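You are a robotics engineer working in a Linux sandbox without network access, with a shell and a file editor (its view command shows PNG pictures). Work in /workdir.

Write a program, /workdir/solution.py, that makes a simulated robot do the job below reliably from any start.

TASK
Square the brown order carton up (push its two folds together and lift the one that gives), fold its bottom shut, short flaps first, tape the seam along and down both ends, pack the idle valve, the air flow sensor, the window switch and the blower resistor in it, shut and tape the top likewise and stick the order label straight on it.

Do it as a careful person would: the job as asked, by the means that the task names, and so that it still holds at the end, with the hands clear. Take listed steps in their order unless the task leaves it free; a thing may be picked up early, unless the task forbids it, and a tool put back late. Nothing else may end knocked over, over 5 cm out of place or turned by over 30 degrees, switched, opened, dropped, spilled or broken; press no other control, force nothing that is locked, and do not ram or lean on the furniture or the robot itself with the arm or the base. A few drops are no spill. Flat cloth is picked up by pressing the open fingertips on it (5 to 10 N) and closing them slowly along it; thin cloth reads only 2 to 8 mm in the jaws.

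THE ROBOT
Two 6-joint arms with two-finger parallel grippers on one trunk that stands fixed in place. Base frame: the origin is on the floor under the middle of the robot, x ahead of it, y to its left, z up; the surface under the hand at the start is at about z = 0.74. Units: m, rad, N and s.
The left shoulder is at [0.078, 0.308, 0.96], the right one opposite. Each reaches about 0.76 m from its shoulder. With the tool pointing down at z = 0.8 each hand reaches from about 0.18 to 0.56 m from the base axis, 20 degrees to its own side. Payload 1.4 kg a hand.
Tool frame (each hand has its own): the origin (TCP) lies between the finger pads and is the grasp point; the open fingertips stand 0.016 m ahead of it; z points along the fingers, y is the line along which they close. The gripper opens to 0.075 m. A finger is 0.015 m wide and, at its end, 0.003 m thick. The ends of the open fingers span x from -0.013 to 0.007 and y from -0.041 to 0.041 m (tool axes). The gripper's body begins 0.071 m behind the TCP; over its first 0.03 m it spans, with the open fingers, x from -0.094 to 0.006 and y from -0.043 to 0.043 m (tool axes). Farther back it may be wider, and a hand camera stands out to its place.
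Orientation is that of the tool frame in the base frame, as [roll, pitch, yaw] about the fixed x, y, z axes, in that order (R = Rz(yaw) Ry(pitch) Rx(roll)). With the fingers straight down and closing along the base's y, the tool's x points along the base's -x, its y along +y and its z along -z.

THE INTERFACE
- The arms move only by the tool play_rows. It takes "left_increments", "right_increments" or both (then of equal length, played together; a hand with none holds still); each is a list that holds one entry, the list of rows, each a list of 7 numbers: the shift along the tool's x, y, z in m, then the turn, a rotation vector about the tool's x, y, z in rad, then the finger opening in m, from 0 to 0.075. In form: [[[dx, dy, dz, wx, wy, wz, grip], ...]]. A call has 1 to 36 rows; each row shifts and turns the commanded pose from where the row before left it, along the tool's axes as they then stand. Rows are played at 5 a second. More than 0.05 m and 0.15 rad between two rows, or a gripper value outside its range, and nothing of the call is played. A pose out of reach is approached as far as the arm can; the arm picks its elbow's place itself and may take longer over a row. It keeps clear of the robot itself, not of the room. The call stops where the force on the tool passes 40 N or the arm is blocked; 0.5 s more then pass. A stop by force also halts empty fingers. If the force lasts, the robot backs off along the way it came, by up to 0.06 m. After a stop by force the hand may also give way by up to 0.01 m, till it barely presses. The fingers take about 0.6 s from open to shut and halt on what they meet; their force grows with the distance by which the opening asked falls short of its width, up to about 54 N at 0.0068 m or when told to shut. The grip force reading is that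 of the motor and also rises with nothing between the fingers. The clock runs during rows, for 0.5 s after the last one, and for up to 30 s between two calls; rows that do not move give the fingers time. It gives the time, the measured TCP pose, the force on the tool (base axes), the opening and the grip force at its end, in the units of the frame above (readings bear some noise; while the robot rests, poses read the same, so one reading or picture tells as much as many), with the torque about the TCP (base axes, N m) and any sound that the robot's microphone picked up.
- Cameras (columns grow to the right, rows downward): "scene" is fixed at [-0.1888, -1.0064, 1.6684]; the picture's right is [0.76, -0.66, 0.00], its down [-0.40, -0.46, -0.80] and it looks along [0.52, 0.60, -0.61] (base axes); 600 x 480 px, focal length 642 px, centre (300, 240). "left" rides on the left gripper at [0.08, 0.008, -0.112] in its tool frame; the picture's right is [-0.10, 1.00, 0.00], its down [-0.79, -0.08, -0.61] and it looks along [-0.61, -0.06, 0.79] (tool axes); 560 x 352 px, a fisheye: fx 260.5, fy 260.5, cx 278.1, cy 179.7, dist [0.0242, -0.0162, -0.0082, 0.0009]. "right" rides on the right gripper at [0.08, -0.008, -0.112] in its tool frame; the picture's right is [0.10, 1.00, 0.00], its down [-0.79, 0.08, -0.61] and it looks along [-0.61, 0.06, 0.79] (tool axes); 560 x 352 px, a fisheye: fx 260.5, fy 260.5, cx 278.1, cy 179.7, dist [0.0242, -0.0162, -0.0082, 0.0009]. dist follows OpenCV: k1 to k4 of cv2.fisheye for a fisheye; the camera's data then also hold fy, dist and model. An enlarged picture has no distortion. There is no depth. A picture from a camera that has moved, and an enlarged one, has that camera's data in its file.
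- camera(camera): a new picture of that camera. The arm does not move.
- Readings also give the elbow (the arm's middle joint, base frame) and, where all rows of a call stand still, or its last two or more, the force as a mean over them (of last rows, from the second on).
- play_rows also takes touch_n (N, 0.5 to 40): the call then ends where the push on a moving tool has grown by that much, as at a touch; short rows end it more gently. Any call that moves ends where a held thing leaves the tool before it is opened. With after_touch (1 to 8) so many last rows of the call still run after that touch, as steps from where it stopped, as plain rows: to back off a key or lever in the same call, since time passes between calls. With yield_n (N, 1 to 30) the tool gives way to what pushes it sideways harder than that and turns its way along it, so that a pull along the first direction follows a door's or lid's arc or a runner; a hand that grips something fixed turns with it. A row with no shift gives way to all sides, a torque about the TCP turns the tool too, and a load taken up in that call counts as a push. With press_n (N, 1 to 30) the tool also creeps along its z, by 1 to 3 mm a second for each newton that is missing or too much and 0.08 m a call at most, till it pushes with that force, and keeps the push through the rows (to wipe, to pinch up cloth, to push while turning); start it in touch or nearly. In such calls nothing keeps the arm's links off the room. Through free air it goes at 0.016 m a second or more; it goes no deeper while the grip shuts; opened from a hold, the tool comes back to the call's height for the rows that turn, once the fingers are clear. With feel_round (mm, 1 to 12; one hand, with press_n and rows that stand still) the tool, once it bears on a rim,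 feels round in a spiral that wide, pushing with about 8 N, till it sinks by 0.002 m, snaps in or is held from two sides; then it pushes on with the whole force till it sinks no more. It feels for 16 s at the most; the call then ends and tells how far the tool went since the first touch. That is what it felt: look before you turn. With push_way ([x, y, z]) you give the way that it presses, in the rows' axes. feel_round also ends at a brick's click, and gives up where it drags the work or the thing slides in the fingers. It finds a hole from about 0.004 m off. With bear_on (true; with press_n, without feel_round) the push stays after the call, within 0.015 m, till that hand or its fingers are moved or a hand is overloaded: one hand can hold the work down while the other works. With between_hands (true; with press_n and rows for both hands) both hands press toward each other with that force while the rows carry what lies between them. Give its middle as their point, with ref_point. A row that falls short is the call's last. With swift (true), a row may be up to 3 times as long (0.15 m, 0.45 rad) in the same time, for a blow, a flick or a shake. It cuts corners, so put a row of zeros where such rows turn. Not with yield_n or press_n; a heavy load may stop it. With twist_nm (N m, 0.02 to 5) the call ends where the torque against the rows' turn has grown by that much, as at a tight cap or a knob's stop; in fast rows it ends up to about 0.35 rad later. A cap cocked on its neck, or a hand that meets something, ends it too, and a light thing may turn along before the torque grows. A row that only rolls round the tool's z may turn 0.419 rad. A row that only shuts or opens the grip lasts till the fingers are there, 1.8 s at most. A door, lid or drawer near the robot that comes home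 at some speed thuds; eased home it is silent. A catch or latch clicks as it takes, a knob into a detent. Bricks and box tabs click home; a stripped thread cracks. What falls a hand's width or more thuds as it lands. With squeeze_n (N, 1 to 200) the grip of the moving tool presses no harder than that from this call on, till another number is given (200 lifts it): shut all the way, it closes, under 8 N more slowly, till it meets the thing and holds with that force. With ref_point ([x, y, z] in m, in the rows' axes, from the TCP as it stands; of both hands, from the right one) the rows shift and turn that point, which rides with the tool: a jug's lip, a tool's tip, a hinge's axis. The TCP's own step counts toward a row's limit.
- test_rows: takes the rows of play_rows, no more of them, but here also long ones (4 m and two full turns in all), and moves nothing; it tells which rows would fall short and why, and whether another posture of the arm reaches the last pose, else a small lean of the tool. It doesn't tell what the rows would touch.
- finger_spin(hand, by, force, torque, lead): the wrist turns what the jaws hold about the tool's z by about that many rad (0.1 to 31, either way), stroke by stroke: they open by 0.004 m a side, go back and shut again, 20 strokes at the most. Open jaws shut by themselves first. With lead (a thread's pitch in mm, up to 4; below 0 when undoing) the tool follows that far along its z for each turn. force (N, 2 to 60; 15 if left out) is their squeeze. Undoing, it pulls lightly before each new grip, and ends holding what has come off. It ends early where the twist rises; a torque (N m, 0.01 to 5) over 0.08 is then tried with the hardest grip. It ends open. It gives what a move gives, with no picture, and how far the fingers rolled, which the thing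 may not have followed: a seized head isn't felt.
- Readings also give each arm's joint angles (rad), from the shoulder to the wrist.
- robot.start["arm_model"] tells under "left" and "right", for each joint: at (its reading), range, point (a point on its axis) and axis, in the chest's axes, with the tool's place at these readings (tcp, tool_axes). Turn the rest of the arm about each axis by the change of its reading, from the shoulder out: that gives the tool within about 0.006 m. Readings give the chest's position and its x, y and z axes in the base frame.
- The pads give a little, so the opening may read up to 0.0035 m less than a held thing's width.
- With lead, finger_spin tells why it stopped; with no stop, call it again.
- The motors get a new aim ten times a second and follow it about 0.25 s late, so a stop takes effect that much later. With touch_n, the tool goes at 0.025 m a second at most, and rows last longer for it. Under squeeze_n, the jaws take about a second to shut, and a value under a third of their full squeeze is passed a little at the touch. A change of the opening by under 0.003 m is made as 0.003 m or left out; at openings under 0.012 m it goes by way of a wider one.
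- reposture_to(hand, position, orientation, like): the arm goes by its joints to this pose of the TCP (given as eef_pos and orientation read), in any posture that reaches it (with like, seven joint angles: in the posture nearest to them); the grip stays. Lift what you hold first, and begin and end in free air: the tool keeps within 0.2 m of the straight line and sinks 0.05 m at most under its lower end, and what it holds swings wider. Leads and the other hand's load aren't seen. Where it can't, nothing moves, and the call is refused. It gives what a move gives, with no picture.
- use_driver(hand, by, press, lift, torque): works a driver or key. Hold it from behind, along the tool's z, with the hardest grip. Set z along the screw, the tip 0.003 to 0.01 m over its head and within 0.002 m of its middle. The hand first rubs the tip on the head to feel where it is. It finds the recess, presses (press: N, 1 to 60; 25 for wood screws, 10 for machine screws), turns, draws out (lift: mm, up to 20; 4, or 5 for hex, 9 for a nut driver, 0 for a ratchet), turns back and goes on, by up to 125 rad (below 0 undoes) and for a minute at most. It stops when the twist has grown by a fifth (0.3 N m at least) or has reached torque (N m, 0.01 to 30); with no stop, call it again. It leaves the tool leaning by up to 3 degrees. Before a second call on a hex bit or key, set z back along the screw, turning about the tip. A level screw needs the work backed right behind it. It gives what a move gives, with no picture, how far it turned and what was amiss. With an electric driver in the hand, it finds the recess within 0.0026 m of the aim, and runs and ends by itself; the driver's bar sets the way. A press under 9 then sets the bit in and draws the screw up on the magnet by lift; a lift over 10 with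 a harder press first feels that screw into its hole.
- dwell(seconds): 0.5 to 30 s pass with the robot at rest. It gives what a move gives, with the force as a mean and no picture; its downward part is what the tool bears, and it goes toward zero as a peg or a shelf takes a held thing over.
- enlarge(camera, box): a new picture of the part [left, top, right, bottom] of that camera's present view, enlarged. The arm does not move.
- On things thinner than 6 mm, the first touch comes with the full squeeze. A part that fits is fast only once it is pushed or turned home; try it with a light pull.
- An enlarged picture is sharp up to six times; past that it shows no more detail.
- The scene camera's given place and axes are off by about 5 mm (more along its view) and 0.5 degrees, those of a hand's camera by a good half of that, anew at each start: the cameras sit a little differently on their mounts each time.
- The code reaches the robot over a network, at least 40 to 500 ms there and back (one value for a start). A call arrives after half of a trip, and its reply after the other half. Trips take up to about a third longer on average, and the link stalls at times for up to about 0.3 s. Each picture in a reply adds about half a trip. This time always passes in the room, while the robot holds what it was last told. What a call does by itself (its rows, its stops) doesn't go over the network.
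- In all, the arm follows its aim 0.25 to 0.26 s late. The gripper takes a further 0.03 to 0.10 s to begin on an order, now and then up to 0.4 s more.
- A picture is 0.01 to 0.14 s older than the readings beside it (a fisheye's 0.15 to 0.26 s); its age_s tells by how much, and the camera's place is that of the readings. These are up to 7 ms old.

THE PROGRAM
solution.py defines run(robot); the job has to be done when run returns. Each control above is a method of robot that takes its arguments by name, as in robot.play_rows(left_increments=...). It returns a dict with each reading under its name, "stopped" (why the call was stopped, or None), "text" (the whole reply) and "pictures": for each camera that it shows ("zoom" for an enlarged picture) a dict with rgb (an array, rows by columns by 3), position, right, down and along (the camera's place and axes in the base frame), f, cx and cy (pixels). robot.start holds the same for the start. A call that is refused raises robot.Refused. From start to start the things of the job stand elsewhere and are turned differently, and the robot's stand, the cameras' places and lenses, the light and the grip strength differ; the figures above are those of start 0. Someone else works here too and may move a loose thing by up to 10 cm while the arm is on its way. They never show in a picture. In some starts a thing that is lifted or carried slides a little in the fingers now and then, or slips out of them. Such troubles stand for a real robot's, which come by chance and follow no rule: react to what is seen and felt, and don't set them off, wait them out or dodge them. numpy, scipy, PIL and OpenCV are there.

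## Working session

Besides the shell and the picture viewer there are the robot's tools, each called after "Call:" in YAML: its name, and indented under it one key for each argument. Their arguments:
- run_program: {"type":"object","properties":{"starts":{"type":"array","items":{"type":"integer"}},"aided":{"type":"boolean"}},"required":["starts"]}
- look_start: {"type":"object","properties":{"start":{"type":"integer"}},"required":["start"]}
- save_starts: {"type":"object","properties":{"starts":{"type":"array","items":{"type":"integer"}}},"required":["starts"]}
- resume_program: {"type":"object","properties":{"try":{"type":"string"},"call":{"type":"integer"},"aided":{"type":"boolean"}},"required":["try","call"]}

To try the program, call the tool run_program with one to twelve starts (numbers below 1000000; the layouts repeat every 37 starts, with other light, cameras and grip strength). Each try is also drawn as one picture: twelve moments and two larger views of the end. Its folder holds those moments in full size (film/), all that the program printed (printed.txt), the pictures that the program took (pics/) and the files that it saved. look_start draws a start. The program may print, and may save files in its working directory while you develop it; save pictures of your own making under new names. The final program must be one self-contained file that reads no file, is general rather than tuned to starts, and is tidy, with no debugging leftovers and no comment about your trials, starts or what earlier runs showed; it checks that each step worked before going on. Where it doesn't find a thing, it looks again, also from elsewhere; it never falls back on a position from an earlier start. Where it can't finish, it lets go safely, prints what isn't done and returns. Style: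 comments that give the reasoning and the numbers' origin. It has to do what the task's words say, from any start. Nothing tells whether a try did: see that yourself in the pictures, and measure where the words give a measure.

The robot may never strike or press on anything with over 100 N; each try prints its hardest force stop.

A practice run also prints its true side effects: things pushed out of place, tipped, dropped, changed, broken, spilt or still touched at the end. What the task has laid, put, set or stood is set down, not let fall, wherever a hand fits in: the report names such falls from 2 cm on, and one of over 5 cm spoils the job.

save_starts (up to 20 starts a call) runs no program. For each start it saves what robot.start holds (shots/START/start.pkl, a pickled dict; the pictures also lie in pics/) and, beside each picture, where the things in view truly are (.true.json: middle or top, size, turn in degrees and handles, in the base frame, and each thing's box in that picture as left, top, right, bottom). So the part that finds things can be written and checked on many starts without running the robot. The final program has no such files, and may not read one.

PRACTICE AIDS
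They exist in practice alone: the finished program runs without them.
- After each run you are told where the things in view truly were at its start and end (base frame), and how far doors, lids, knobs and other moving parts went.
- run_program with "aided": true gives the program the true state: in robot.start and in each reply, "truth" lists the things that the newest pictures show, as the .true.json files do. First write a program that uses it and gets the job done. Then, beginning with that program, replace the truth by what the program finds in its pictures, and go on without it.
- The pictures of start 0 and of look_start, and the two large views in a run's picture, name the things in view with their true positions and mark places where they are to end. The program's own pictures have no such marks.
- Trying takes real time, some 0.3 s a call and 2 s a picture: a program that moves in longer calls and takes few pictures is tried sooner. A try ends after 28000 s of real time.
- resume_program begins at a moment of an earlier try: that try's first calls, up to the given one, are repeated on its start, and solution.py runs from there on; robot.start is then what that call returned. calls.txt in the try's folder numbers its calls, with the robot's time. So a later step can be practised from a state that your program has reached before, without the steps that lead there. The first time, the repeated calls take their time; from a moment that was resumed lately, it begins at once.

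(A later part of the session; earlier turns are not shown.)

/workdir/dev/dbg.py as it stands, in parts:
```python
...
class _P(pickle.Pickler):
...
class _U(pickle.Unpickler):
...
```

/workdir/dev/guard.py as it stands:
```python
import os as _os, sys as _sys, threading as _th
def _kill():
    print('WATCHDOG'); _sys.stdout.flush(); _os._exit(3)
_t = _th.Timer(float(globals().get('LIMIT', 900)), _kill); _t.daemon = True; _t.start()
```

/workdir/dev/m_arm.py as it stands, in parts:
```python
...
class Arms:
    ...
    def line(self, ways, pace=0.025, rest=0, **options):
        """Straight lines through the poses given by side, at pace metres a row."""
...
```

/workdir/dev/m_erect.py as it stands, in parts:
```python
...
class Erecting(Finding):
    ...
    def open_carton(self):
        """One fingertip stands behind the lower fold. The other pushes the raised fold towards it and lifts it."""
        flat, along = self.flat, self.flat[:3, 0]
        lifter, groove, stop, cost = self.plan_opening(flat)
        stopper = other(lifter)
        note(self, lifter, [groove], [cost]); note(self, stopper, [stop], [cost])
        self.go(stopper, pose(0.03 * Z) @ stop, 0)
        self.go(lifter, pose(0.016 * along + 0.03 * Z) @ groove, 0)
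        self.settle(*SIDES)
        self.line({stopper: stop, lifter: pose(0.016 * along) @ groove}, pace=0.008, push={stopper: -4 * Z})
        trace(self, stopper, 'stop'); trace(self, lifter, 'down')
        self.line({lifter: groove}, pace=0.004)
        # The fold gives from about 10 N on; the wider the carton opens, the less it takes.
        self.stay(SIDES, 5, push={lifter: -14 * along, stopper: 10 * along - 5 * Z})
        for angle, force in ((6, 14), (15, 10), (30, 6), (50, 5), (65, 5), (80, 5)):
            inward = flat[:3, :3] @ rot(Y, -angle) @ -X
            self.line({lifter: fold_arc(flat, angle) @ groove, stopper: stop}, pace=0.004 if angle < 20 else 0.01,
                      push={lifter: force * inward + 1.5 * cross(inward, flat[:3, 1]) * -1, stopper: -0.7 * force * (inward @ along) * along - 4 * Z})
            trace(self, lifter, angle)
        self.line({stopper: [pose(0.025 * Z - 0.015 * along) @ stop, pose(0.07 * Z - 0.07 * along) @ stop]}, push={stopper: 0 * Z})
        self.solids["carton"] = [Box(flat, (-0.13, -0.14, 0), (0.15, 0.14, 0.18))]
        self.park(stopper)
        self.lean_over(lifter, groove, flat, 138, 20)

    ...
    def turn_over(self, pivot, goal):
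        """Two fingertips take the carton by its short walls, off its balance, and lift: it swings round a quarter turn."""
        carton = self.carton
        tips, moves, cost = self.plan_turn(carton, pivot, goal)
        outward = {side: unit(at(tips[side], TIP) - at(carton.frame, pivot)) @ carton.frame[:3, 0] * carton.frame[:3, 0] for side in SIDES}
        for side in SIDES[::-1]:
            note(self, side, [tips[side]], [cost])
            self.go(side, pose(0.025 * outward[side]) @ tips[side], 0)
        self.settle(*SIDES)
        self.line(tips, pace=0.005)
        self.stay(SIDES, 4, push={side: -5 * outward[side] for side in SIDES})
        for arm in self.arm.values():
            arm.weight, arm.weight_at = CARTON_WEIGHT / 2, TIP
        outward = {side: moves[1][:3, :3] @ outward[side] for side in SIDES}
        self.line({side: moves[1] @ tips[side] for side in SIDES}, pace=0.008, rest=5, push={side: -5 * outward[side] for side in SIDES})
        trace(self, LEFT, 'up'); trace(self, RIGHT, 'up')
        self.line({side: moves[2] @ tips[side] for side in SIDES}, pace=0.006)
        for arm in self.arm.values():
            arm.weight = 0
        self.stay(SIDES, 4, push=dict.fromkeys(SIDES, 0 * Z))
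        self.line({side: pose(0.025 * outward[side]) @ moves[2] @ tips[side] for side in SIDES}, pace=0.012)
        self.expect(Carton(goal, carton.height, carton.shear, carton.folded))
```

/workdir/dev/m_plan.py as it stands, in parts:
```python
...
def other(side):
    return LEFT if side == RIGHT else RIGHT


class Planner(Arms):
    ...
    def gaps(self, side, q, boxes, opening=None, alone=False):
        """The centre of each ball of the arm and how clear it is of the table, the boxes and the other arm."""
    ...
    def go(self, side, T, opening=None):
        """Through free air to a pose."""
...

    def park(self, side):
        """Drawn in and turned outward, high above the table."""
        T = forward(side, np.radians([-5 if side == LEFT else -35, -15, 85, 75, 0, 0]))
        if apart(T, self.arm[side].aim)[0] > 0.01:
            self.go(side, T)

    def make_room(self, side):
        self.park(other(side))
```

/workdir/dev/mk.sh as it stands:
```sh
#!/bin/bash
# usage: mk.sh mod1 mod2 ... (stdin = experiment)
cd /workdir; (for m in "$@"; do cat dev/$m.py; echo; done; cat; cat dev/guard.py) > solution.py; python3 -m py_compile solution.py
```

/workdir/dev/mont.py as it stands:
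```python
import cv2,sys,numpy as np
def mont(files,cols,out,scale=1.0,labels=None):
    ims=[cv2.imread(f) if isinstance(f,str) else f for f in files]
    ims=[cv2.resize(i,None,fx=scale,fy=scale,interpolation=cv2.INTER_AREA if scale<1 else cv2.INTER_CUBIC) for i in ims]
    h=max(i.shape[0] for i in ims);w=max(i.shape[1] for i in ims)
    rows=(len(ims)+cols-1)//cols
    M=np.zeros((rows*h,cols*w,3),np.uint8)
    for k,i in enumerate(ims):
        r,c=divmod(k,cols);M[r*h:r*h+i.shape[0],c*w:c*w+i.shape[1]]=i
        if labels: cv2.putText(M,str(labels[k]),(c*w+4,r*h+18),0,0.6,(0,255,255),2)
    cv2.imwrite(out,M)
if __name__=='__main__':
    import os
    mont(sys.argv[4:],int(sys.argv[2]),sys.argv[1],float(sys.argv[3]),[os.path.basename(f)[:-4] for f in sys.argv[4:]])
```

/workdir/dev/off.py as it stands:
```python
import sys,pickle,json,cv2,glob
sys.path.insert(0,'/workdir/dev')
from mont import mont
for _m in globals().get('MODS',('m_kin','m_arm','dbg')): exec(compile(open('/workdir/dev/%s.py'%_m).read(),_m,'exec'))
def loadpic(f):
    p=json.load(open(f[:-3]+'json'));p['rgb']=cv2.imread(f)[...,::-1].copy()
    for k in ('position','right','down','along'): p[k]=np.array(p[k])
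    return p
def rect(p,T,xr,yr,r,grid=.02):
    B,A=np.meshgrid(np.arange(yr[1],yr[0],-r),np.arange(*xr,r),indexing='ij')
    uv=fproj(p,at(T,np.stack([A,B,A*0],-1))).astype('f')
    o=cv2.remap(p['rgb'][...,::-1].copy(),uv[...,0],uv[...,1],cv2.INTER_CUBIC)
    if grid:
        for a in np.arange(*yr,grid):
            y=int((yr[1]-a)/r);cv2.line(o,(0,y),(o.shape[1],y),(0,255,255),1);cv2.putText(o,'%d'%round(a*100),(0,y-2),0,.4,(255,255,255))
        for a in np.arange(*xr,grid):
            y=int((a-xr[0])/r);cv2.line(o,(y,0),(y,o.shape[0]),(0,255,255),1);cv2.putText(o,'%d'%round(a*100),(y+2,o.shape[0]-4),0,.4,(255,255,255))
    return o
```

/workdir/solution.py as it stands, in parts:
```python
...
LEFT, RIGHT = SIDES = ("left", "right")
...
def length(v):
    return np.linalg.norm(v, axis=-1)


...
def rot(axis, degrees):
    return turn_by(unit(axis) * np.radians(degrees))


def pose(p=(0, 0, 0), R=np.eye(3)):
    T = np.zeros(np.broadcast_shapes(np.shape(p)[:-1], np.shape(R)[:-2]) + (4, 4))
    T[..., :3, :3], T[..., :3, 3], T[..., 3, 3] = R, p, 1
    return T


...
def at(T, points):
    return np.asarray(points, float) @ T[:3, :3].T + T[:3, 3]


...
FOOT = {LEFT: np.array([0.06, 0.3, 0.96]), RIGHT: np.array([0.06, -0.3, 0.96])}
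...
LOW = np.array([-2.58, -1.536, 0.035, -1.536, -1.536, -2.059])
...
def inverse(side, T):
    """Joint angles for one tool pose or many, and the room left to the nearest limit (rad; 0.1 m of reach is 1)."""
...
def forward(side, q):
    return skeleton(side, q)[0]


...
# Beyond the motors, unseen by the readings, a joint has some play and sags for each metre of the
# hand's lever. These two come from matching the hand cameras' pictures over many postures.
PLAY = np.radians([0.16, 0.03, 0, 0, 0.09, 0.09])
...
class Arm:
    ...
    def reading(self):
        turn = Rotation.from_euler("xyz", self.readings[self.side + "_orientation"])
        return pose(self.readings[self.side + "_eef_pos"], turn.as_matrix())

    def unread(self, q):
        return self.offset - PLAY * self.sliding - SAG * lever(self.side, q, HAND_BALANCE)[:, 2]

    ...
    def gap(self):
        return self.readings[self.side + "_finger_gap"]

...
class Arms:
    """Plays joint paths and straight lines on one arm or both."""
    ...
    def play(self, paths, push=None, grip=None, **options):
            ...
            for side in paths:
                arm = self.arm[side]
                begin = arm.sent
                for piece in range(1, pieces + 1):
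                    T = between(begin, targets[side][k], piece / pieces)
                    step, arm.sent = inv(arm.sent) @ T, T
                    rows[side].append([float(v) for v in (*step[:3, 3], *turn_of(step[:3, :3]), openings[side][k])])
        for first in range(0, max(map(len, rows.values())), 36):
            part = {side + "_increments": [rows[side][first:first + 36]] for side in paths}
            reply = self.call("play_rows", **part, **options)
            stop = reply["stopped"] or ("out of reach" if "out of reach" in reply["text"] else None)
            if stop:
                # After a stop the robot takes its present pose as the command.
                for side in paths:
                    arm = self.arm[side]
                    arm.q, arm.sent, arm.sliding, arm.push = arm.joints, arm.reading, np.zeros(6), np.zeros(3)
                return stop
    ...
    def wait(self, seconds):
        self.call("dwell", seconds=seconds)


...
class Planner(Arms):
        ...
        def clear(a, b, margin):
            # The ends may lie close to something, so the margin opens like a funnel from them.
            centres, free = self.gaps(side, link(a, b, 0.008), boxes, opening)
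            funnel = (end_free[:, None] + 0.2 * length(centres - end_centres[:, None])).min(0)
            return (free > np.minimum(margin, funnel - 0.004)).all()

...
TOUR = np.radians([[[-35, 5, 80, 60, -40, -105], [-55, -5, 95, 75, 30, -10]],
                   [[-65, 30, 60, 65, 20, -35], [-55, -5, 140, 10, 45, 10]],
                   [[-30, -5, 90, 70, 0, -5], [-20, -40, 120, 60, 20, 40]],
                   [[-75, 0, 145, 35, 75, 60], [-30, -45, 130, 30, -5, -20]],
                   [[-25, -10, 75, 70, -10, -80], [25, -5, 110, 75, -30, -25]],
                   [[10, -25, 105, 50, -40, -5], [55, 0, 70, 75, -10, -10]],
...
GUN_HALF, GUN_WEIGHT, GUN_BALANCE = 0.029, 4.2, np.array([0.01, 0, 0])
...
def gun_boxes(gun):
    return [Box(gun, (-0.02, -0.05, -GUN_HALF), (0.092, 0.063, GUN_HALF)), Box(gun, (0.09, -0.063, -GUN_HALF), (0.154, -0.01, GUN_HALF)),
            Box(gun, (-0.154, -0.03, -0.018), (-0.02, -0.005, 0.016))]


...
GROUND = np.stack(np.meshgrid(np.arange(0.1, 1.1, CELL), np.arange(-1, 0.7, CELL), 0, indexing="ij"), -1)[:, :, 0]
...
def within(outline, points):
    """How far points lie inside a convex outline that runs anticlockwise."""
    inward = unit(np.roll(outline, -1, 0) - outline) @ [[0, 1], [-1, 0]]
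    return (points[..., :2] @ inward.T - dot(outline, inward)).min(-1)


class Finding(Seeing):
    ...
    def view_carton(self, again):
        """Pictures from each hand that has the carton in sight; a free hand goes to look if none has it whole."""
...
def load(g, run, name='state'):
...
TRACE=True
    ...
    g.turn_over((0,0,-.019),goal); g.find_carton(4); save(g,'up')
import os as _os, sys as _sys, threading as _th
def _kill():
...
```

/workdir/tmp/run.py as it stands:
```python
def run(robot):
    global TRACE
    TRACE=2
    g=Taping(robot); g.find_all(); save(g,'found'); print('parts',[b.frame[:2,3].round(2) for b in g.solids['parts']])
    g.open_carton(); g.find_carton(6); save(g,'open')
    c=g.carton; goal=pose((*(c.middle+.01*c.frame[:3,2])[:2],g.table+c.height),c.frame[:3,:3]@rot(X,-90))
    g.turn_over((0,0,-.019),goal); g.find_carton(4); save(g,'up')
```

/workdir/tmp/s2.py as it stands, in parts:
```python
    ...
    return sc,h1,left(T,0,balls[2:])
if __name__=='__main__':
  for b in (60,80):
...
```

```bash
cd /workdir && cat > tmp/worlds3.py <<'E'
MODS=open('dev/mods').read().split()+['lay'];exec(open('dev/off.py').read())
import re
W=_U(open('dev/worlds.pkl','rb')).load()
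for f in sorted(glob.glob('runs/*/found.pkl')):
    try: d=_U(open(f,'rb')).load()[0]
    except Exception as e: continue
    s=int(re.search(r'start(\d+)',f)[1])%37
    W[s]={k:x for k,x in d.items() if k not in ('on_table','eye','arm','readings')};W[s]['real']=True
for s in range(37):
    w=W[s];F=w['solids']['sheet'][1].frame
    w['solids']['parts']=sorted(w['solids']['parts'],key=lambda b:length(b.frame[:3,3]-FOOT[LEFT]))[:4]
    if w.get('real'): continue
    w['outline']=at(F,[[.03,-.55,0],[.03,.68,0],[-.65,.68,0],[-.65,-.55,0]])[:,:2]
    if 'gun' not in w or w['gun'][0,0]<.3:
        w['gun']=pose((*(at(w['flat'],.085*X)-.33*F[:3,1]+.06*F[:3,0])[:2],w['table']+GUN_HALF),F[:3,:3]@rot(Z,10));w['solids']['gun']=gun_boxes(w['gun'])
print([s for s in range(37) if W[s].get('real')])
_P(open('dev/worlds.pkl','wb')).dump(W)
E
python3 tmp/worlds3.py; cat > dev/dry.py <<'E'
"""dry.py [starts|all] [-v]: run solution.py on a purely kinematic robot with perception stubbed"""
import os; os.environ['OMP_NUM_THREADS']=os.environ['OPENBLAS_NUM_THREADS']='1'
import pickle,sys,io,contextlib,traceback,time,copy,signal,multiprocessing as mp
src=open('/workdir/solution.py').read(); src=src[:src.index('import os as _os')] if 'import os as _os' in src else src
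exec(compile(src,'/workdir/solution.py','exec'))
W=_U(open('/workdir/dev/worlds.pkl','rb')).load()
LOG=[];CLOCK=[0]
def call(self,control,**a):
    CLOCK[0]+=a.get('seconds',0)+.3+sum([.5+.2*len(a[k][0]) for k in a if k.endswith('increments')][:1]); self.readings['clock']=CLOCK[0]
    for h,arm in self.arm.items():
        T=forward(h,arm.q-arm.unread(arm.q)); self.readings[h+'_eef_pos']=T[:3,3]; self.readings[h+'_orientation']=Rotation.from_matrix(T[:3,:3]).as_euler('xyz'); self.readings[h+'_finger_gap']=arm.grip
    return dict(self.readings,stopped=None,text='heard: rip, rip',pictures=dict(self.robot.start['pictures'],zoom=self.robot.start['pictures']['scene']))
Arms.call=call; save=lambda g,name='',**k:LOG.append('[%s]'%name); TRACE=0
trace=rep=angles=zoomat=hzoom=lambda *a,**k:None
def note(g,side,way,costs): LOG.append('%s%s %.1f'%(sys._getframe(1).f_code.co_name[:6],side[0].upper(),min(costs)))
play0=Arms.play
def play(self,paths,**k):
    for h,p in paths.items():
        q,m=inverse(h,forward(h,np.array(p)))
        if m.min()<.0: LOG.append('LOW(%s %s %.2f)'%([f.name for f in traceback.extract_stack() if f.name not in ('play','line','stay','go')][-1],h[0],m.min()))
    return play0(self,paths,**k)
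Arms.play=play
exec(open('/workdir/dev/stubs.py').read())
def one(s):
    class Fake:
        start=pickle.load(open('/workdir/shots/%d/start.pkl'%s,'rb')); world=copy.deepcopy(W[s])
        class Refused(Exception): pass
    LOG.clear();CLOCK[0]=41;t=time.time();out=io.StringIO();signal.signal(signal.SIGALRM,lambda *a:1/0);signal.alarm(500)
    try:
        with contextlib.redirect_stdout(out): run(Fake())
        end='ok'
    except Failed as e: end='FAILED '+str(e)+' in '+'>'.join(f.name for f in traceback.extract_tb(e.__traceback__)[2:])
    except Exception: end=traceback.format_exc()[-700:]
    signal.alarm(0)
    log=LOG if '-v' in sys.argv else [l for l in LOG if not l.split()[-1].replace('.','').replace('-','').isdigit() and l[0]!='[' or l[0]!='[' and float(l.split()[-1])>float(os.environ.get('OVER',2))]
    return '%d: %s => %s (sim %.0f cpu %.0f)'%(s,', '.join(log),end,CLOCK[0],time.time()-t)+('\n'+out.getvalue() if '-p' in sys.argv else '')
if __name__=='__main__':
    a=[x for x in sys.argv[1:] if x[0]!='-']; starts=range(37) if a==['all'] else [int(x) for x in a] or [12]
    with mp.Pool(2) as p:
        for r in p.imap(one,starts): print(r,flush=True)
E
cat > dev/stubs.py <<'E'
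def _find_all(self):
    self.__dict__.update(self.robot.world); self.eye=W['eye']; self.on_table=within(self.outline,GROUND)>.004
    for h,q in zip(SIDES,TOUR[-1]): self.arm[h].q=q.copy(); self.arm[h].grip=0; self.arm[h].sent=forward(h,q)
    self.wait(.5)
Finding.find_all=_find_all
Finding.look=lambda self,side:None
def _find_carton(self,*a,**k): self.view_carton(0)
Finding.find_carton=_find_carton
E
dev/mk.sh $(cat dev/mods) < tmp/run.py && time python3 dev/dry.py all -v
```

```text
[3, 7, 12, 20, 23, 30]
0: [found], open_cR 3.9, open_cL 3.9, [open], turn_oR 0.0, turn_oL 0.0, [up] => ok (sim 136 cpu 4)
1: [found], open_cR 0.3, open_cL 0.3, [open], turn_oR 0.0, turn_oL 0.0, [up] => ok (sim 131 cpu 1)
2: [found], open_cR 15.3, open_cL 15.3, [open], turn_oR 0.0, turn_oL 0.0, [up] => ok (sim 135 cpu 2)
3: [found], open_cR 0.6, open_cL 0.6, [open], turn_oR 0.0, turn_oL 0.0, [up] => ok (sim 141 cpu 3)
4: [found], open_cR 1.2, open_cL 1.2, [open], turn_oR 0.0, turn_oL 0.0, [up] => ok (sim 138 cpu 3)
5: [found], open_cR 0.5, open_cL 0.5, [open], turn_oR 0.0, turn_oL 0.0, [up] => ok (sim 137 cpu 2)
6: [found], open_cR 0.3, open_cL 0.3 => FAILED the left arm finds no clear way in open_carton>go>route (sim 42 cpu 4)
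7: [found], open_cR 0.5, open_cL 0.5, [open], turn_oR 0.0, turn_oL 0.0, [up] => ok (sim 135 cpu 3)
8: [found], open_cR 0.3, open_cL 0.3, [open], turn_oR 0.0, turn_oL 0.0, [up] => ok (sim 132 cpu 1)
9: [found], open_cR 0.9, open_cL 0.9 => FAILED the left arm cannot reach in open_carton>line (sim 69 cpu 0)
10: [found], open_cR 115.5, open_cL 115.5 => FAILED the right arm cannot reach in open_carton>go (sim 53 cpu 0)
11: [found], open_cR 0.1, open_cL 0.1, [open], turn_oR 0.0, turn_oL 0.0, [up] => ok (sim 133 cpu 1)
12: [found], open_cR 0.3, open_cL 0.3, [open], turn_oR 0.0, turn_oL 0.0, [up] => ok (sim 129 cpu 2)
13: [found], open_cR 0.8, open_cL 0.8, [open], turn_oR 0.0, turn_oL 0.0, [up] => ok (sim 133 cpu 1)
14: [found], open_cR 0.1, open_cL 0.1, [open], turn_oR 0.0, turn_oL 0.0, [up] => ok (sim 136 cpu 3)
15: [found], open_cR 0.8, open_cL 0.8, [open], turn_oR 0.0, turn_oL 0.0, [up] => ok (sim 136 cpu 1)
16: [found], open_cR 0.9, open_cL 0.9 => FAILED the left arm finds no clear way in open_carton>go>route (sim 42 cpu 4)
17: [found], open_cR 1.2, open_cL 1.2, [open], turn_oR 0.0, turn_oL 0.0, [up] => ok (sim 132 cpu 2)
18: [found], open_cR 0.4, open_cL 0.4, [open], turn_oR 0.0, turn_oL 0.0, [up] => ok (sim 133 cpu 1)
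19: [found], open_cR 0.3, open_cL 0.3, [open], turn_oR 0.0, turn_oL 0.0, [up] => ok (sim 130 cpu 1)
20: [found], open_cR 13.8, open_cL 13.8, [open], turn_oR 0.0, turn_oL 0.0, [up] => ok (sim 133 cpu 1)
21: [found], open_cR 0.5, open_cL 0.5, [open], turn_oR 0.0, turn_oL 0.0, [up] => ok (sim 132 cpu 2)
22: [found], open_cR 0.6, open_cL 0.6, [open], turn_oR 0.0, turn_oL 0.0, [up] => ok (sim 129 cpu 1)
23: [found], open_cR 414.8, open_cL 414.8 => FAILED the left arm finds no clear way in open_carton>go>route (sim 42 cpu 6)
24: [found], open_cR 0.7, open_cL 0.7, [open], turn_oR 0.0, turn_oL 0.0, [up] => ok (sim 134 cpu 1)
25: [found], open_cR 111.8, open_cL 111.8 => FAILED the left arm cannot reach in open_carton>go (sim 42 cpu 0)
26: [found], open_cR 5.0, open_cL 5.0, [open], turn_oR 0.0, turn_oL 0.0, [up] => ok (sim 131 cpu 1)
27: [found], open_cR 0.4, open_cL 0.4, [open], turn_oR 0.0, turn_oL 0.0, [up] => ok (sim 126 cpu 1)
28: [found], open_cR 0.1, open_cL 0.1, [open], turn_oR 0.0, turn_oL 0.0, [up] => ok (sim 131 cpu 1)
29: [found], open_cR 0.8, open_cL 0.8, [open], turn_oR 0.0, turn_oL 0.0, [up] => ok (sim 139 cpu 1)
30: [found], open_cR 0.2, open_cL 0.2, [open], turn_oR 0.0, turn_oL 0.0, [up] => ok (sim 127 cpu 2)
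31: [found], open_cR 0.2, open_cL 0.2, [open], turn_oR 0.0, turn_oL 0.0, [up] => ok (sim 135 cpu 1)
32: [found], open_cR 0.1, open_cL 0.1 => FAILED the left arm finds no clear way in open_carton>go>route (sim 42 cpu 4)
33: [found], open_cR 0.2, open_cL 0.2, [open], turn_oR 0.0, turn_oL 0.0, [up] => ok (sim 136 cpu 2)
34: [found], open_cR 0.2, open_cL 0.2, [open], turn_oR 0.0, turn_oL 0.0, [up] => ok (sim 132 cpu 1)
35: [found], open_cR 0.5, open_cL 0.5, [open], turn_oR 0.0, turn_oL 0.0, [up] => ok (sim 134 cpu 1)
36: [found], open_cR 1.7, open_cL 1.7, [open], turn_oR 0.2, turn_oL 0.2, [up] => ok (sim 137 cpu 1)
real	0m36.130s
user	1m9.524s
sys	0m0.582s
```

```bash
cd /workdir && python3 - <<'E'
s=open('dev/m_erect.py').read()
s=s.replace("""        self.go(stopper, pose(0.03 * Z) @ stop, 0)
        self.go(lifter, pose(0.016 * along + 0.03 * Z) @ groove, 0)
""","""        self.go_both({lifter: pose(0.016 * along + 0.03 * Z) @ groove, stopper: pose(0.03 * Z) @ stop})
""")
s=s.replace("""        self.line({stopper: [pose(0.025 * Z - 0.015 * along) @ stop, pose(0.07 * Z - 0.07 * along) @ stop]}, push={stopper: 0 * Z})
""","""        self.line({stopper: pose(0.03 * Z - 0.015 * along) @ stop}, push={stopper: 0 * Z})
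""")
s=s.replace("""        for side in SIDES[::-1]:
            note(self, side, [tips[side]], [cost])
            self.go(side, pose(0.025 * outward[side]) @ tips[side], 0)
""","""        note(self, LEFT, [tips[LEFT]], [cost])
        self.go_both({side: pose(0.025 * outward[side]) @ tips[side] for side in SIDES})
""")
open('dev/m_erect.py','w').write(s)
s=open('dev/m_plan.py').read()
s=s.replace('''    def park(self, side):''','''    def go_both(self, poses):
        """With shut jaws. The arm whose goal is the clearer of the other arm goes first."""
        room = {side: self.gaps(side, inverse(side, T)[0], [], 0)[1][6:].min() for side, T in poses.items()}
        first = max(room, key=room.get)
        if room[first] < 0.02:
            self.make_room(first)
        for side in (first, other(first)):
            self.go(side, poses[side], 0)

    def park(self, side):''')
open('dev/m_plan.py','w').write(s)
E
dev/mk.sh $(cat dev/mods) < tmp/run.py && python3 dev/dry.py 6 9 16 32 12 7 30
```

```text
6:  => ok (sim 137 cpu 1)
9:  => ok (sim 135 cpu 1)
16:  => ok (sim 156 cpu 1)
32:  => ok (sim 137 cpu 1)
12:  => ok (sim 129 cpu 2)
7:  => ok (sim 135 cpu 1)
30:  => ok (sim 127 cpu 2)
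```

Call:
run_program:
  starts: [12,30,7]
  aided: true

```text
start 12: the program crashed; ended at 121 s after 60 calls; force stops 0; side effects: none; picture: runs/052_start12/film.png
truly, at the start (base frame, m): idle valve middle [0.483, 0.214, 0.759], turned 80.0 degrees; brown order carton inside top [0.418, 0.004, 0.829], turned -80.0 degrees; air flow sensor middle [0.234, 0.353, 0.754], turned 81.0 degrees; window switch middle [0.346, 0.389, 0.756], turned 45.0 degrees; blower resistor middle [0.275, 0.27, 0.756], turned 174.0 degrees; order label middle [0.566, 0.279, 0.816], turned -80.0 degrees; brown order carton front bottom flap middle [0.37, -0.005, 0.743], turned to 0.0 degrees (shut 90.0, open 0.0); brown order carton left bottom flap middle [0.367, 0.03, 0.749], turned to 0.0 degrees (shut 90.0, open 0.0); brown order carton back bottom flap middle [0.4, -0.172, 0.752], turned to 0.0 degrees (shut 90.0, open 0.0); brown order carton left wall middle [0.456, 0.046, 0.749], turned to 2.0 degrees (shut 90.0, open 0.0); brown order carton right bottom flap middle [0.41, -0.206, 0.746], turned to -0.0 degrees (shut 90.0, open 0.0); brown order carton back wall middle [0.492, -0.155, 0.752], turned to 178.0 degrees (shut 90.0, open 0.0); brown order carton right wall middle [0.498, -0.19, 0.746], turned to 2.0 degrees (shut 90.0, open 0.0); brown order carton left top flap middle [0.544, 0.062, 0.749], turned to 0.0 degrees (shut 90.0, open 0.0); brown order carton front top flap middle [0.554, 0.028, 0.743], turned to 0.0 degrees (shut 90.0, open 0.0); label feeder middle [0.592, 0.284, 0.778], turned -80.0 degrees
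truly, at the end (base frame, m): idle valve middle [0.486, 0.377, 0.759], turned 87.0 degrees; brown order carton inside top [0.403, 0.209, 0.829], turned -89.0 degrees; air flow sensor middle [0.234, 0.353, 0.754], turned 81.0 degrees; window switch middle [0.346, 0.389, 0.756], turned 45.0 degrees; blower resistor middle [0.27, 0.272, 0.756], turned 175.0 degrees; order label middle [0.601, 0.39, 0.816], turned -113.0 degrees; brown order carton left bottom flap middle [0.357, 0.243, 0.751], turned to 0.0 degrees (shut 90.0, open 0.0); brown order carton left wall middle [0.447, 0.245, 0.751], turned to 3.4 degrees (shut 90.0, open 0.0); brown order carton front bottom flap middle [0.354, 0.208, 0.743], turned to 0.1 degrees (shut 90.0, open 0.0); brown order carton back bottom flap middle [0.357, 0.038, 0.756], turned to -0.0 degrees (shut 90.0, open 0.0); brown order carton back wall middle [0.451, 0.04, 0.756], turned to 176.6 degrees (shut 90.0, open 0.0); brown order carton right wall middle [0.451, 0.004, 0.748], turned to 3.4 degrees (shut 90.0, open 0.0); brown order carton right bottom flap middle [0.361, 0.003, 0.747], turned to -0.1 degrees (shut 90.0, open 0.0); brown order carton left top flap middle [0.537, 0.246, 0.751], turned to 0.4 degrees (shut 90.0, open 0.0); brown order carton front top flap middle [0.542, 0.211, 0.743], turned to -0.0 degrees (shut 90.0, open 0.0); brown order carton right top flap middle [0.541, 0.006, 0.747], turned to -0.1 degrees (shut 90.0, open 0.0)
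truly, parts that move: brown order carton front bottom flap turns from 90 (shut) to 0 (open) degrees: 0 at the start, 0 to 0.1 on the way, 0.1 at the end; brown order carton left bottom flap turns from 90 (shut) to 0 (open) degrees: 0 at the start, 0 to 0 on the way, 0 at the end; brown order carton back bottom flap turns from 90 (shut) to 0 (open) degrees: 0 at the start, 0 to 0 on the way, -0 at the end; brown order carton left wall turns from 90 (shut) to 0 (open) degrees: 2 at the start, 2 to 35.5 on the way, 3.4 at the end; brown order carton right bottom flap turns from 90 (shut) to 0 (open) degrees: -0 at the start, -0.1 to -0 on the way, -0.1 at the end; brown order carton back wall turns from 90 (shut) to 0 (open) degrees: 178 at the start, 144.5 to 178 on the way, 176.6 at the end; brown order carton right wall turns from 90 (shut) to 0 (open) degrees: 2 at the start, 2 to 35.5 on the way, 3.4 at the end; brown order carton left top flap turns from 90 (shut) to 0 (open) degrees: 0 at the start, 0 to 1.2 on the way, 0.4 at the end
SAVED found after call 22 t=41
parts [array([0.33, 0.4 ]), array([0.48, 0.22]), array([0.26, 0.28]), array([0.22, 0.35])]
open_carton right[0.28] [(5, 21, -14)]
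open_carton left[0.28] [(26, -21, -9)]
   l stop err [-15.   6.  -2.] [-4.  2. 12.]   t=60.9  [0.418, 0.004, 0.829] -80.0
   r down err [-3.  1.  2.] [-0. -1.  2.]   t=60.9  [0.418, 0.004, 0.829] -80.0
   r 6 err [-9.  7.  1.] [  2. -14.  -4.]   t=65.9  [0.416, 0.017, 0.834] -81.0
   r 15 err [-8.  2. -2.] [  2. -10.  -3.]   t=68.0  [0.415, 0.023, 0.841] -81.0
   r 30 err [-2. -8. -2.] [  1. -10.  -1.]   t=69.7  [0.414, 0.033, 0.852] -80.0
   r 50 err [  8. -30.  -2.] [  1. -11.  -0.]   t=71.5  [0.414, 0.047, 0.863] -80.0
   r 65 err [ 16. -54.  -2.] [  2. -14.   2.]   t=73.2  [0.414, 0.058, 0.868] -80.0
   r 80 err [ 24. -87.  -2.] [  2. -18.   5.]   t=74.9  [0.414, 0.063, 0.87] -80.0
   r 138 err [-29. -72. -23.] [-10. -14.   2.]   t=106.1  [0.396, 0.225, 0.829] -93.0
  box [0.45  0.119 0.748] yaw -86.1 z [0.99 0.01 0.12]
  seen [54] t=112 match 0.604 [0.364 0.096 0.823] yaw -86.0 shear -59.6 moved [-92.  75.] | true lw=3 [-86. -22.  75.] 0.0
  box [0.449 0.125 0.75 ] yaw -83.8 z [0.98 0.04 0.2 ]
  seen [57] t=117 match 0.594 [0.421 0.134 0.823] yaw -81.6 shear -97.7 moved [-35. 112.] | true lw=3 [-28.   9.  72.] 2.1
  box [0.449 0.125 0.75 ] yaw -83.8 z [0.98 0.04 0.2 ]
  seen [60] t=121 match 0.566 [0.385 0.151 0.823] yaw -68.2 shear 73.8 moved [-71. 129.] | true lw=3 [-64.  26.  72.] 15.5
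Traceback (most recent call last):
  File "solution.py", line 1526, in run
    g.open_carton(); g.find_carton(6); save(g,'open')
                     ~~~~~~~~~~~~~^^^
  File "solution.py", line 982, in find_carton
    raise Failed("the carton does not stand as it should")
<run_path>.Failed: the carton does not stand as it should

start 30: the program crashed; ended at 124 s after 59 calls; force stops 0; side effects: none; picture: runs/052_start30/film.png
truly, at the start (base frame, m): brown order carton middle [0.443, -0.031, 0.751], turned -74.0 degrees; idle valve middle [0.505, 0.176, 0.767], turned 6.0 degrees; brown order carton inside top [0.4, -0.044, 0.838], turned -74.0 degrees; air flow sensor middle [0.359, 0.157, 0.762], turned 101.0 degrees; window switch middle [0.435, 0.275, 0.765], turned 8.0 degrees; blower resistor middle [0.329, 0.39, 0.764], turned 59.0 degrees; order label middle [0.571, 0.306, 0.824], turned -73.0 degrees; brown order carton left bottom flap middle [0.347, -0.023, 0.758], turned to 0.0 degrees (shut 90.0, open 0.0); brown order carton front bottom flap middle [0.353, -0.058, 0.751], turned to 0.0 degrees (shut 90.0, open 0.0); brown order carton left wall middle [0.433, 0.002, 0.758], turned to 2.0 degrees (shut 90.0, open 0.0); brown order carton back bottom flap middle [0.401, -0.221, 0.761], turned to 0.0 degrees (shut 90.0, open 0.0); brown order carton left top flap middle [0.52, 0.028, 0.758], turned to 0.0 degrees (shut 90.0, open 0.0); brown order carton back wall middle [0.491, -0.194, 0.761], turned to 178.0 degrees (shut 90.0, open 0.0); label feeder middle [0.596, 0.314, 0.787], turned -73.0 degrees; brown order carton front top flap middle [0.533, -0.005, 0.751], turned to 0.0 degrees (shut 90.0, open 0.0); brown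 order carton back top flap middle [0.581, -0.168, 0.761], turned to 0.0 degrees (shut 90.0, open 0.0)
truly, at the end (base frame, m): brown order carton middle [0.499, 0.114, 0.801], turned -78.0 degrees; idle valve middle [0.49, 0.216, 0.767], turned 6.0 degrees; brown order carton inside top [0.457, 0.088, 0.885], turned -78.0 degrees; air flow sensor middle [0.346, 0.177, 0.762], turned 109.0 degrees; window switch middle [0.435, 0.275, 0.765], turned 8.0 degrees; blower resistor middle [0.329, 0.39, 0.764], turned 59.0 degrees; order label middle [0.571, 0.306, 0.824], turned -73.0 degrees; brown order carton back bottom flap middle [0.443, -0.07, 0.777], turned to -1.0 degrees (shut 90.0, open 0.0); brown order carton back wall middle [0.535, -0.051, 0.779], turned to 178.0 degrees (shut 90.0, open 0.0); brown order carton left bottom flap middle [0.404, 0.128, 0.813], turned to -0.5 degrees (shut 90.0, open 0.0); brown order carton back top flap middle [0.627, -0.031, 0.782], turned to -0.3 degrees (shut 90.0, open 0.0); brown order carton front bottom flap middle [0.407, 0.095, 0.799], turned to 0.6 degrees (shut 90.0, open 0.0); brown order carton left wall middle [0.492, 0.147, 0.815], turned to 2.0 degrees (shut 90.0, open 0.0); brown order carton left top flap middle [0.58, 0.165, 0.818], turned to -0.6 degrees (shut 90.0, open 0.0); brown order carton front top flap middle [0.591, 0.134, 0.805], turned to 1.0 degrees (shut 90.0, open 0.0); red tape gun middle [0.642, -0.4, 0.778], turned 48.0 degrees
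truly, parts that move: brown order carton left bottom flap turns from 90 (shut) to 0 (open) degrees: 0 at the start, -0.5 to 0 on the way, -0.5 at the end; brown order carton front bottom flap turns from 90 (shut) to 0 (open) degrees: 0 at the start, 0 to 0.6 on the way, 0.6 at the end; brown order carton left wall turns from 90 (shut) to 0 (open) degrees: 2 at the start, 2 to 2.1 on the way, 2 at the end; brown order carton back bottom flap turns from 90 (shut) to 0 (open) degrees: 0 at the start, -1 to 0 on the way, -1 at the end; brown order carton left top flap turns from 90 (shut) to 0 (open) degrees: 0 at the start, -0.6 to 0.4 on the way, -0.6 at the end; brown order carton back wall turns from 90 (shut) to 0 (open) degrees: 178 at the start, 177.9 to 178 on the way, 178 at the end; brown order carton front top flap turns from 90 (shut) to 0 (open) degrees: 0 at the start, -0.1 to 1 on the way, 1 at the end; brown order carton back top flap turns from 90 (shut) to 0 (open) degrees: 0 at the start, -0.3 to 0 on the way, -0.3 at the end
SAVED found after call 22 t=42
parts [array([0.51, 0.17]), array([0.44, 0.28]), array([0.33, 0.39]), array([0.36, 0.16])]
open_carton right[0.22] [(3, 28, -42)]
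open_carton left[0.22] [(21, -22, -37)]
   l stop err [-11.   4.   1.] [-1.  4. 12.]   t=62.6  [0.4, -0.044, 0.838] -74.0
   r down err [-1.  0. -1.] [0. 1. 2.]   t=62.6  [0.4, -0.044, 0.838] -74.0
   r 6 err [-3.  5. -1.] [  4. -12.  -2.]   t=67.5  [0.393, -0.033, 0.843] -73.0
   r 15 err [ 1.  2. -1.] [ 4. -9. -2.]   t=69.7  [0.392, -0.027, 0.85] -73.0
   r 30 err [ 9. -8. -2.] [ 2. -8. -1.]   t=71.5  [0.39, -0.017, 0.861] -72.0
   r 50 err [ 21. -30.  -3.] [  2. -10.   1.]   t=73.5  [0.382, -0.008, 0.871] -70.0
   r 65 err [ 31. -53.   2.] [ 11. -13.   6.]   t=75.3  [0.379, 0.0, 0.877] -69.0
   r 80 err [ 63. -72.  12.] [ 12. -14.   8.]   t=77.2  [0.384, 0.006, 0.882] -65.0
   r 138 err [ -3.  -7. -13.] [ 1. -1.  1.]   t=108.8  [0.457, 0.088, 0.885] -78.0
  box [0.514 0.053 0.753] yaw -74.7 z [0.98 0.2  0.03]
  seen [53] t=113 match 0.740 [0.512 0.028 0.826] yaw -75.9 shear -84.0 moved [66. 61.] | true  [ -2. -25.  73.] -1.3
  box [0.514 0.053 0.753] yaw -74.7 z [0.98 0.2  0.03]
  seen [56] t=118 match 0.794 [0.516 0.034 0.826] yaw -77.7 shear -114.1 moved [70. 67.] | true  [  2. -19.  73.] -3.1
  box [0.514 0.053 0.753] yaw -74.7 z [0.98 0.2  0.03]
  seen [59] t=124 match 0.785 [0.521 0.013 0.826] yaw -77.5 shear 45.6 moved [75. 46.] | true  [  7. -40.  73.] -2.8
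Traceback (most recent call last):
  File "solution.py", line 1526, in run
    g.open_carton(); g.find_carton(6); save(g,'open')
                     ~~~~~~~~~~~~~^^^
  File "solution.py", line 982, in find_carton
    raise Failed("the carton does not stand as it should")
<run_path>.Failed: the carton does not stand as it should

start 7: the program crashed; ended at 126 s after 59 calls; force stops 0; side effects: none; picture: runs/052_start7/film.png
truly, at the start (base frame, m): brown order carton middle [0.531, -0.285, 0.74], turned -94.0 degrees; idle valve middle [0.547, 0.054, 0.756], turned 69.0 degrees; brown order carton inside top [0.487, -0.282, 0.827], turned -94.0 degrees; air flow sensor middle [0.49, -0.086, 0.751], turned -179.0 degrees; window switch middle [0.432, 0.034, 0.754], turned 156.0 degrees; blower resistor middle [0.586, -0.106, 0.753], turned -73.0 degrees; order label middle [0.75, -0.051, 0.814], turned -101.0 degrees; brown order carton left bottom flap middle [0.444, -0.243, 0.747], turned to 0.0 degrees (shut 90.0, open 0.0); brown order carton front bottom flap middle [0.438, -0.278, 0.74], turned to 0.0 degrees (shut 90.0, open 0.0); brown order carton back bottom flap middle [0.425, -0.447, 0.75], turned to 0.0 degrees (shut 90.0, open 0.0); brown order carton left wall middle [0.534, -0.25, 0.747], turned to 2.0 degrees (shut 90.0, open 0.0); brown order carton back wall middle [0.519, -0.454, 0.75], turned to 178.0 degrees (shut 90.0, open 0.0); brown order carton left top flap middle [0.624, -0.256, 0.747], turned to 0.0 degrees (shut 90.0, open 0.0); brown order carton front top flap middle [0.625, -0.292, 0.74], turned to 0.0 degrees (shut 90.0, open 0.0)
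truly, at the end (base frame, m): idle valve middle [0.547, 0.054, 0.756], turned 69.0 degrees; brown order carton inside top [0.49, -0.164, 0.827], turned -96.0 degrees; air flow sensor middle [0.487, -0.02, 0.751], turned -166.0 degrees; window switch middle [0.432, 0.034, 0.754], turned 156.0 degrees; blower resistor middle [0.596, -0.015, 0.753], turned -83.0 degrees; order label middle [0.75, -0.051, 0.814], turned -101.0 degrees; brown order carton front bottom flap middle [0.441, -0.16, 0.74], turned to 0.1 degrees (shut 90.0, open 0.0); brown order carton left bottom flap middle [0.448, -0.125, 0.747], turned to 0.3 degrees (shut 90.0, open 0.0); brown order carton back bottom flap middle [0.424, -0.329, 0.75], turned to 0.3 degrees (shut 90.0, open 0.0); brown order carton left wall middle [0.537, -0.134, 0.747], turned to 2.0 degrees (shut 90.0, open 0.0); brown order carton back wall middle [0.517, -0.338, 0.75], turned to 178.0 degrees (shut 90.0, open 0.0); brown order carton left top flap middle [0.627, -0.143, 0.747], turned to 0.4 degrees (shut 90.0, open 0.0); brown order carton front top flap middle [0.627, -0.178, 0.74], turned to -0.0 degrees (shut 90.0, open 0.0); brown order carton back top flap middle [0.611, -0.347, 0.75], turned to 0.3 degrees (shut 90.0, open 0.0)
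truly, parts that move: brown order carton left bottom flap turns from 90 (shut) to 0 (open) degrees: 0 at the start, 0 to 0.3 on the way, 0.3 at the end; brown order carton front bottom flap turns from 90 (shut) to 0 (open) degrees: 0 at the start, 0 to 0.1 on the way, 0.1 at the end; brown order carton back bottom flap turns from 90 (shut) to 0 (open) degrees: 0 at the start, 0 to 0.3 on the way, 0.3 at the end; brown order carton left wall turns from 90 (shut) to 0 (open) degrees: 2 at the start, 2 to 2 on the way, 2 at the end; brown order carton back wall turns from 90 (shut) to 0 (open) degrees: 178 at the start, 178 to 178 on the way, 178 at the end; brown order carton left top flap turns from 90 (shut) to 0 (open) degrees: 0 at the start, 0 to 0.4 on the way, 0.4 at the end; brown order carton front top flap turns from 90 (shut) to 0 (open) degrees: 0 at the start, 0 to 0 on the way, -0 at the end; brown order carton back top flap turns from 90 (shut) to 0 (open) degrees: 0 at the start, 0 to 0.3 on the way, 0.3 at the end
SAVED found after call 22 t=40
parts [array([0.55, 0.06]), array([ 0.59, -0.1 ]), array([0.43, 0.04]), array([ 0.49, -0.08])]
open_carton right[0.49] [(16, 37, -37)]
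open_carton left[0.49] [(43, 7, -30)]
   l stop err [-6.  6. -0.] [-3.  2. 10.]   t=65.0  [0.487, -0.282, 0.827] -94.0
   r down err [-1.  5.  1.] [-1. -0.  2.]   t=65.0  [0.487, -0.282, 0.827] -94.0
   r 6 err [-0. 16. -0.] [ -0. -14.  -3.]   t=70.3  [0.487, -0.265, 0.832] -94.0
   r 15 err [-3. 11. -5.] [  1. -12.  -2.]   t=72.6  [0.486, -0.26, 0.838] -94.0
   r 30 err [-3. -1. -5.] [  4. -13.  -0.]   t=74.4  [0.487, -0.25, 0.849] -94.0
   r 50 err [ -3. -24.   1.] [  3. -12.   2.]   t=76.5  [0.489, -0.236, 0.861] -94.0
   r 65 err [  5. -49.   6.] [  4. -15.   4.]   t=78.3  [0.491, -0.227, 0.867] -92.0
   r 80 err [ 15. -78.  19.] [  2. -15.   6.]   t=80.3  [0.494, -0.22, 0.872] -91.0
   r 138 err [-17.  -0. -17.] [ 1. -1.  3.]   t=113.5  [0.49, -0.164, 0.827] -96.0
  box [ 0.527 -0.24   0.705] yaw -95.5 z [ 1.  -0.1  0. ]
  seen [53] t=117 match 0.650 [ 0.421 -0.229  0.82 ] yaw -93.7 shear 112.4 moved [-115.   49.] | true  [-106.   11.  115.] 1.8
  box [ 0.527 -0.24   0.705] yaw -95.5 z [ 1.  -0.1  0. ]
  seen [56] t=121 match 0.631 [ 0.369 -0.229  0.82 ] yaw -94.0 shear -8.5 moved [-167.   49.] | true  [-158.   11.  115.] 1.5
  box [ 0.527 -0.24   0.705] yaw -95.5 z [ 1.  -0.1  0. ]
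  seen [59] t=126 match 0.576 [ 0.39  -0.202  0.82 ] yaw -94.4 shear -34.9 moved [-146.   76.] | true  [-137.   38.  115.] 1.1
Traceback (most recent call last):
  File "solution.py", line 1526, in run
    g.open_carton(); g.find_carton(6); save(g,'open')
                     ~~~~~~~~~~~~~^^^
  File "solution.py", line 982, in find_carton
    raise Failed("the carton does not stand as it should")
<run_path>.Failed: the carton does not stand as it should
```

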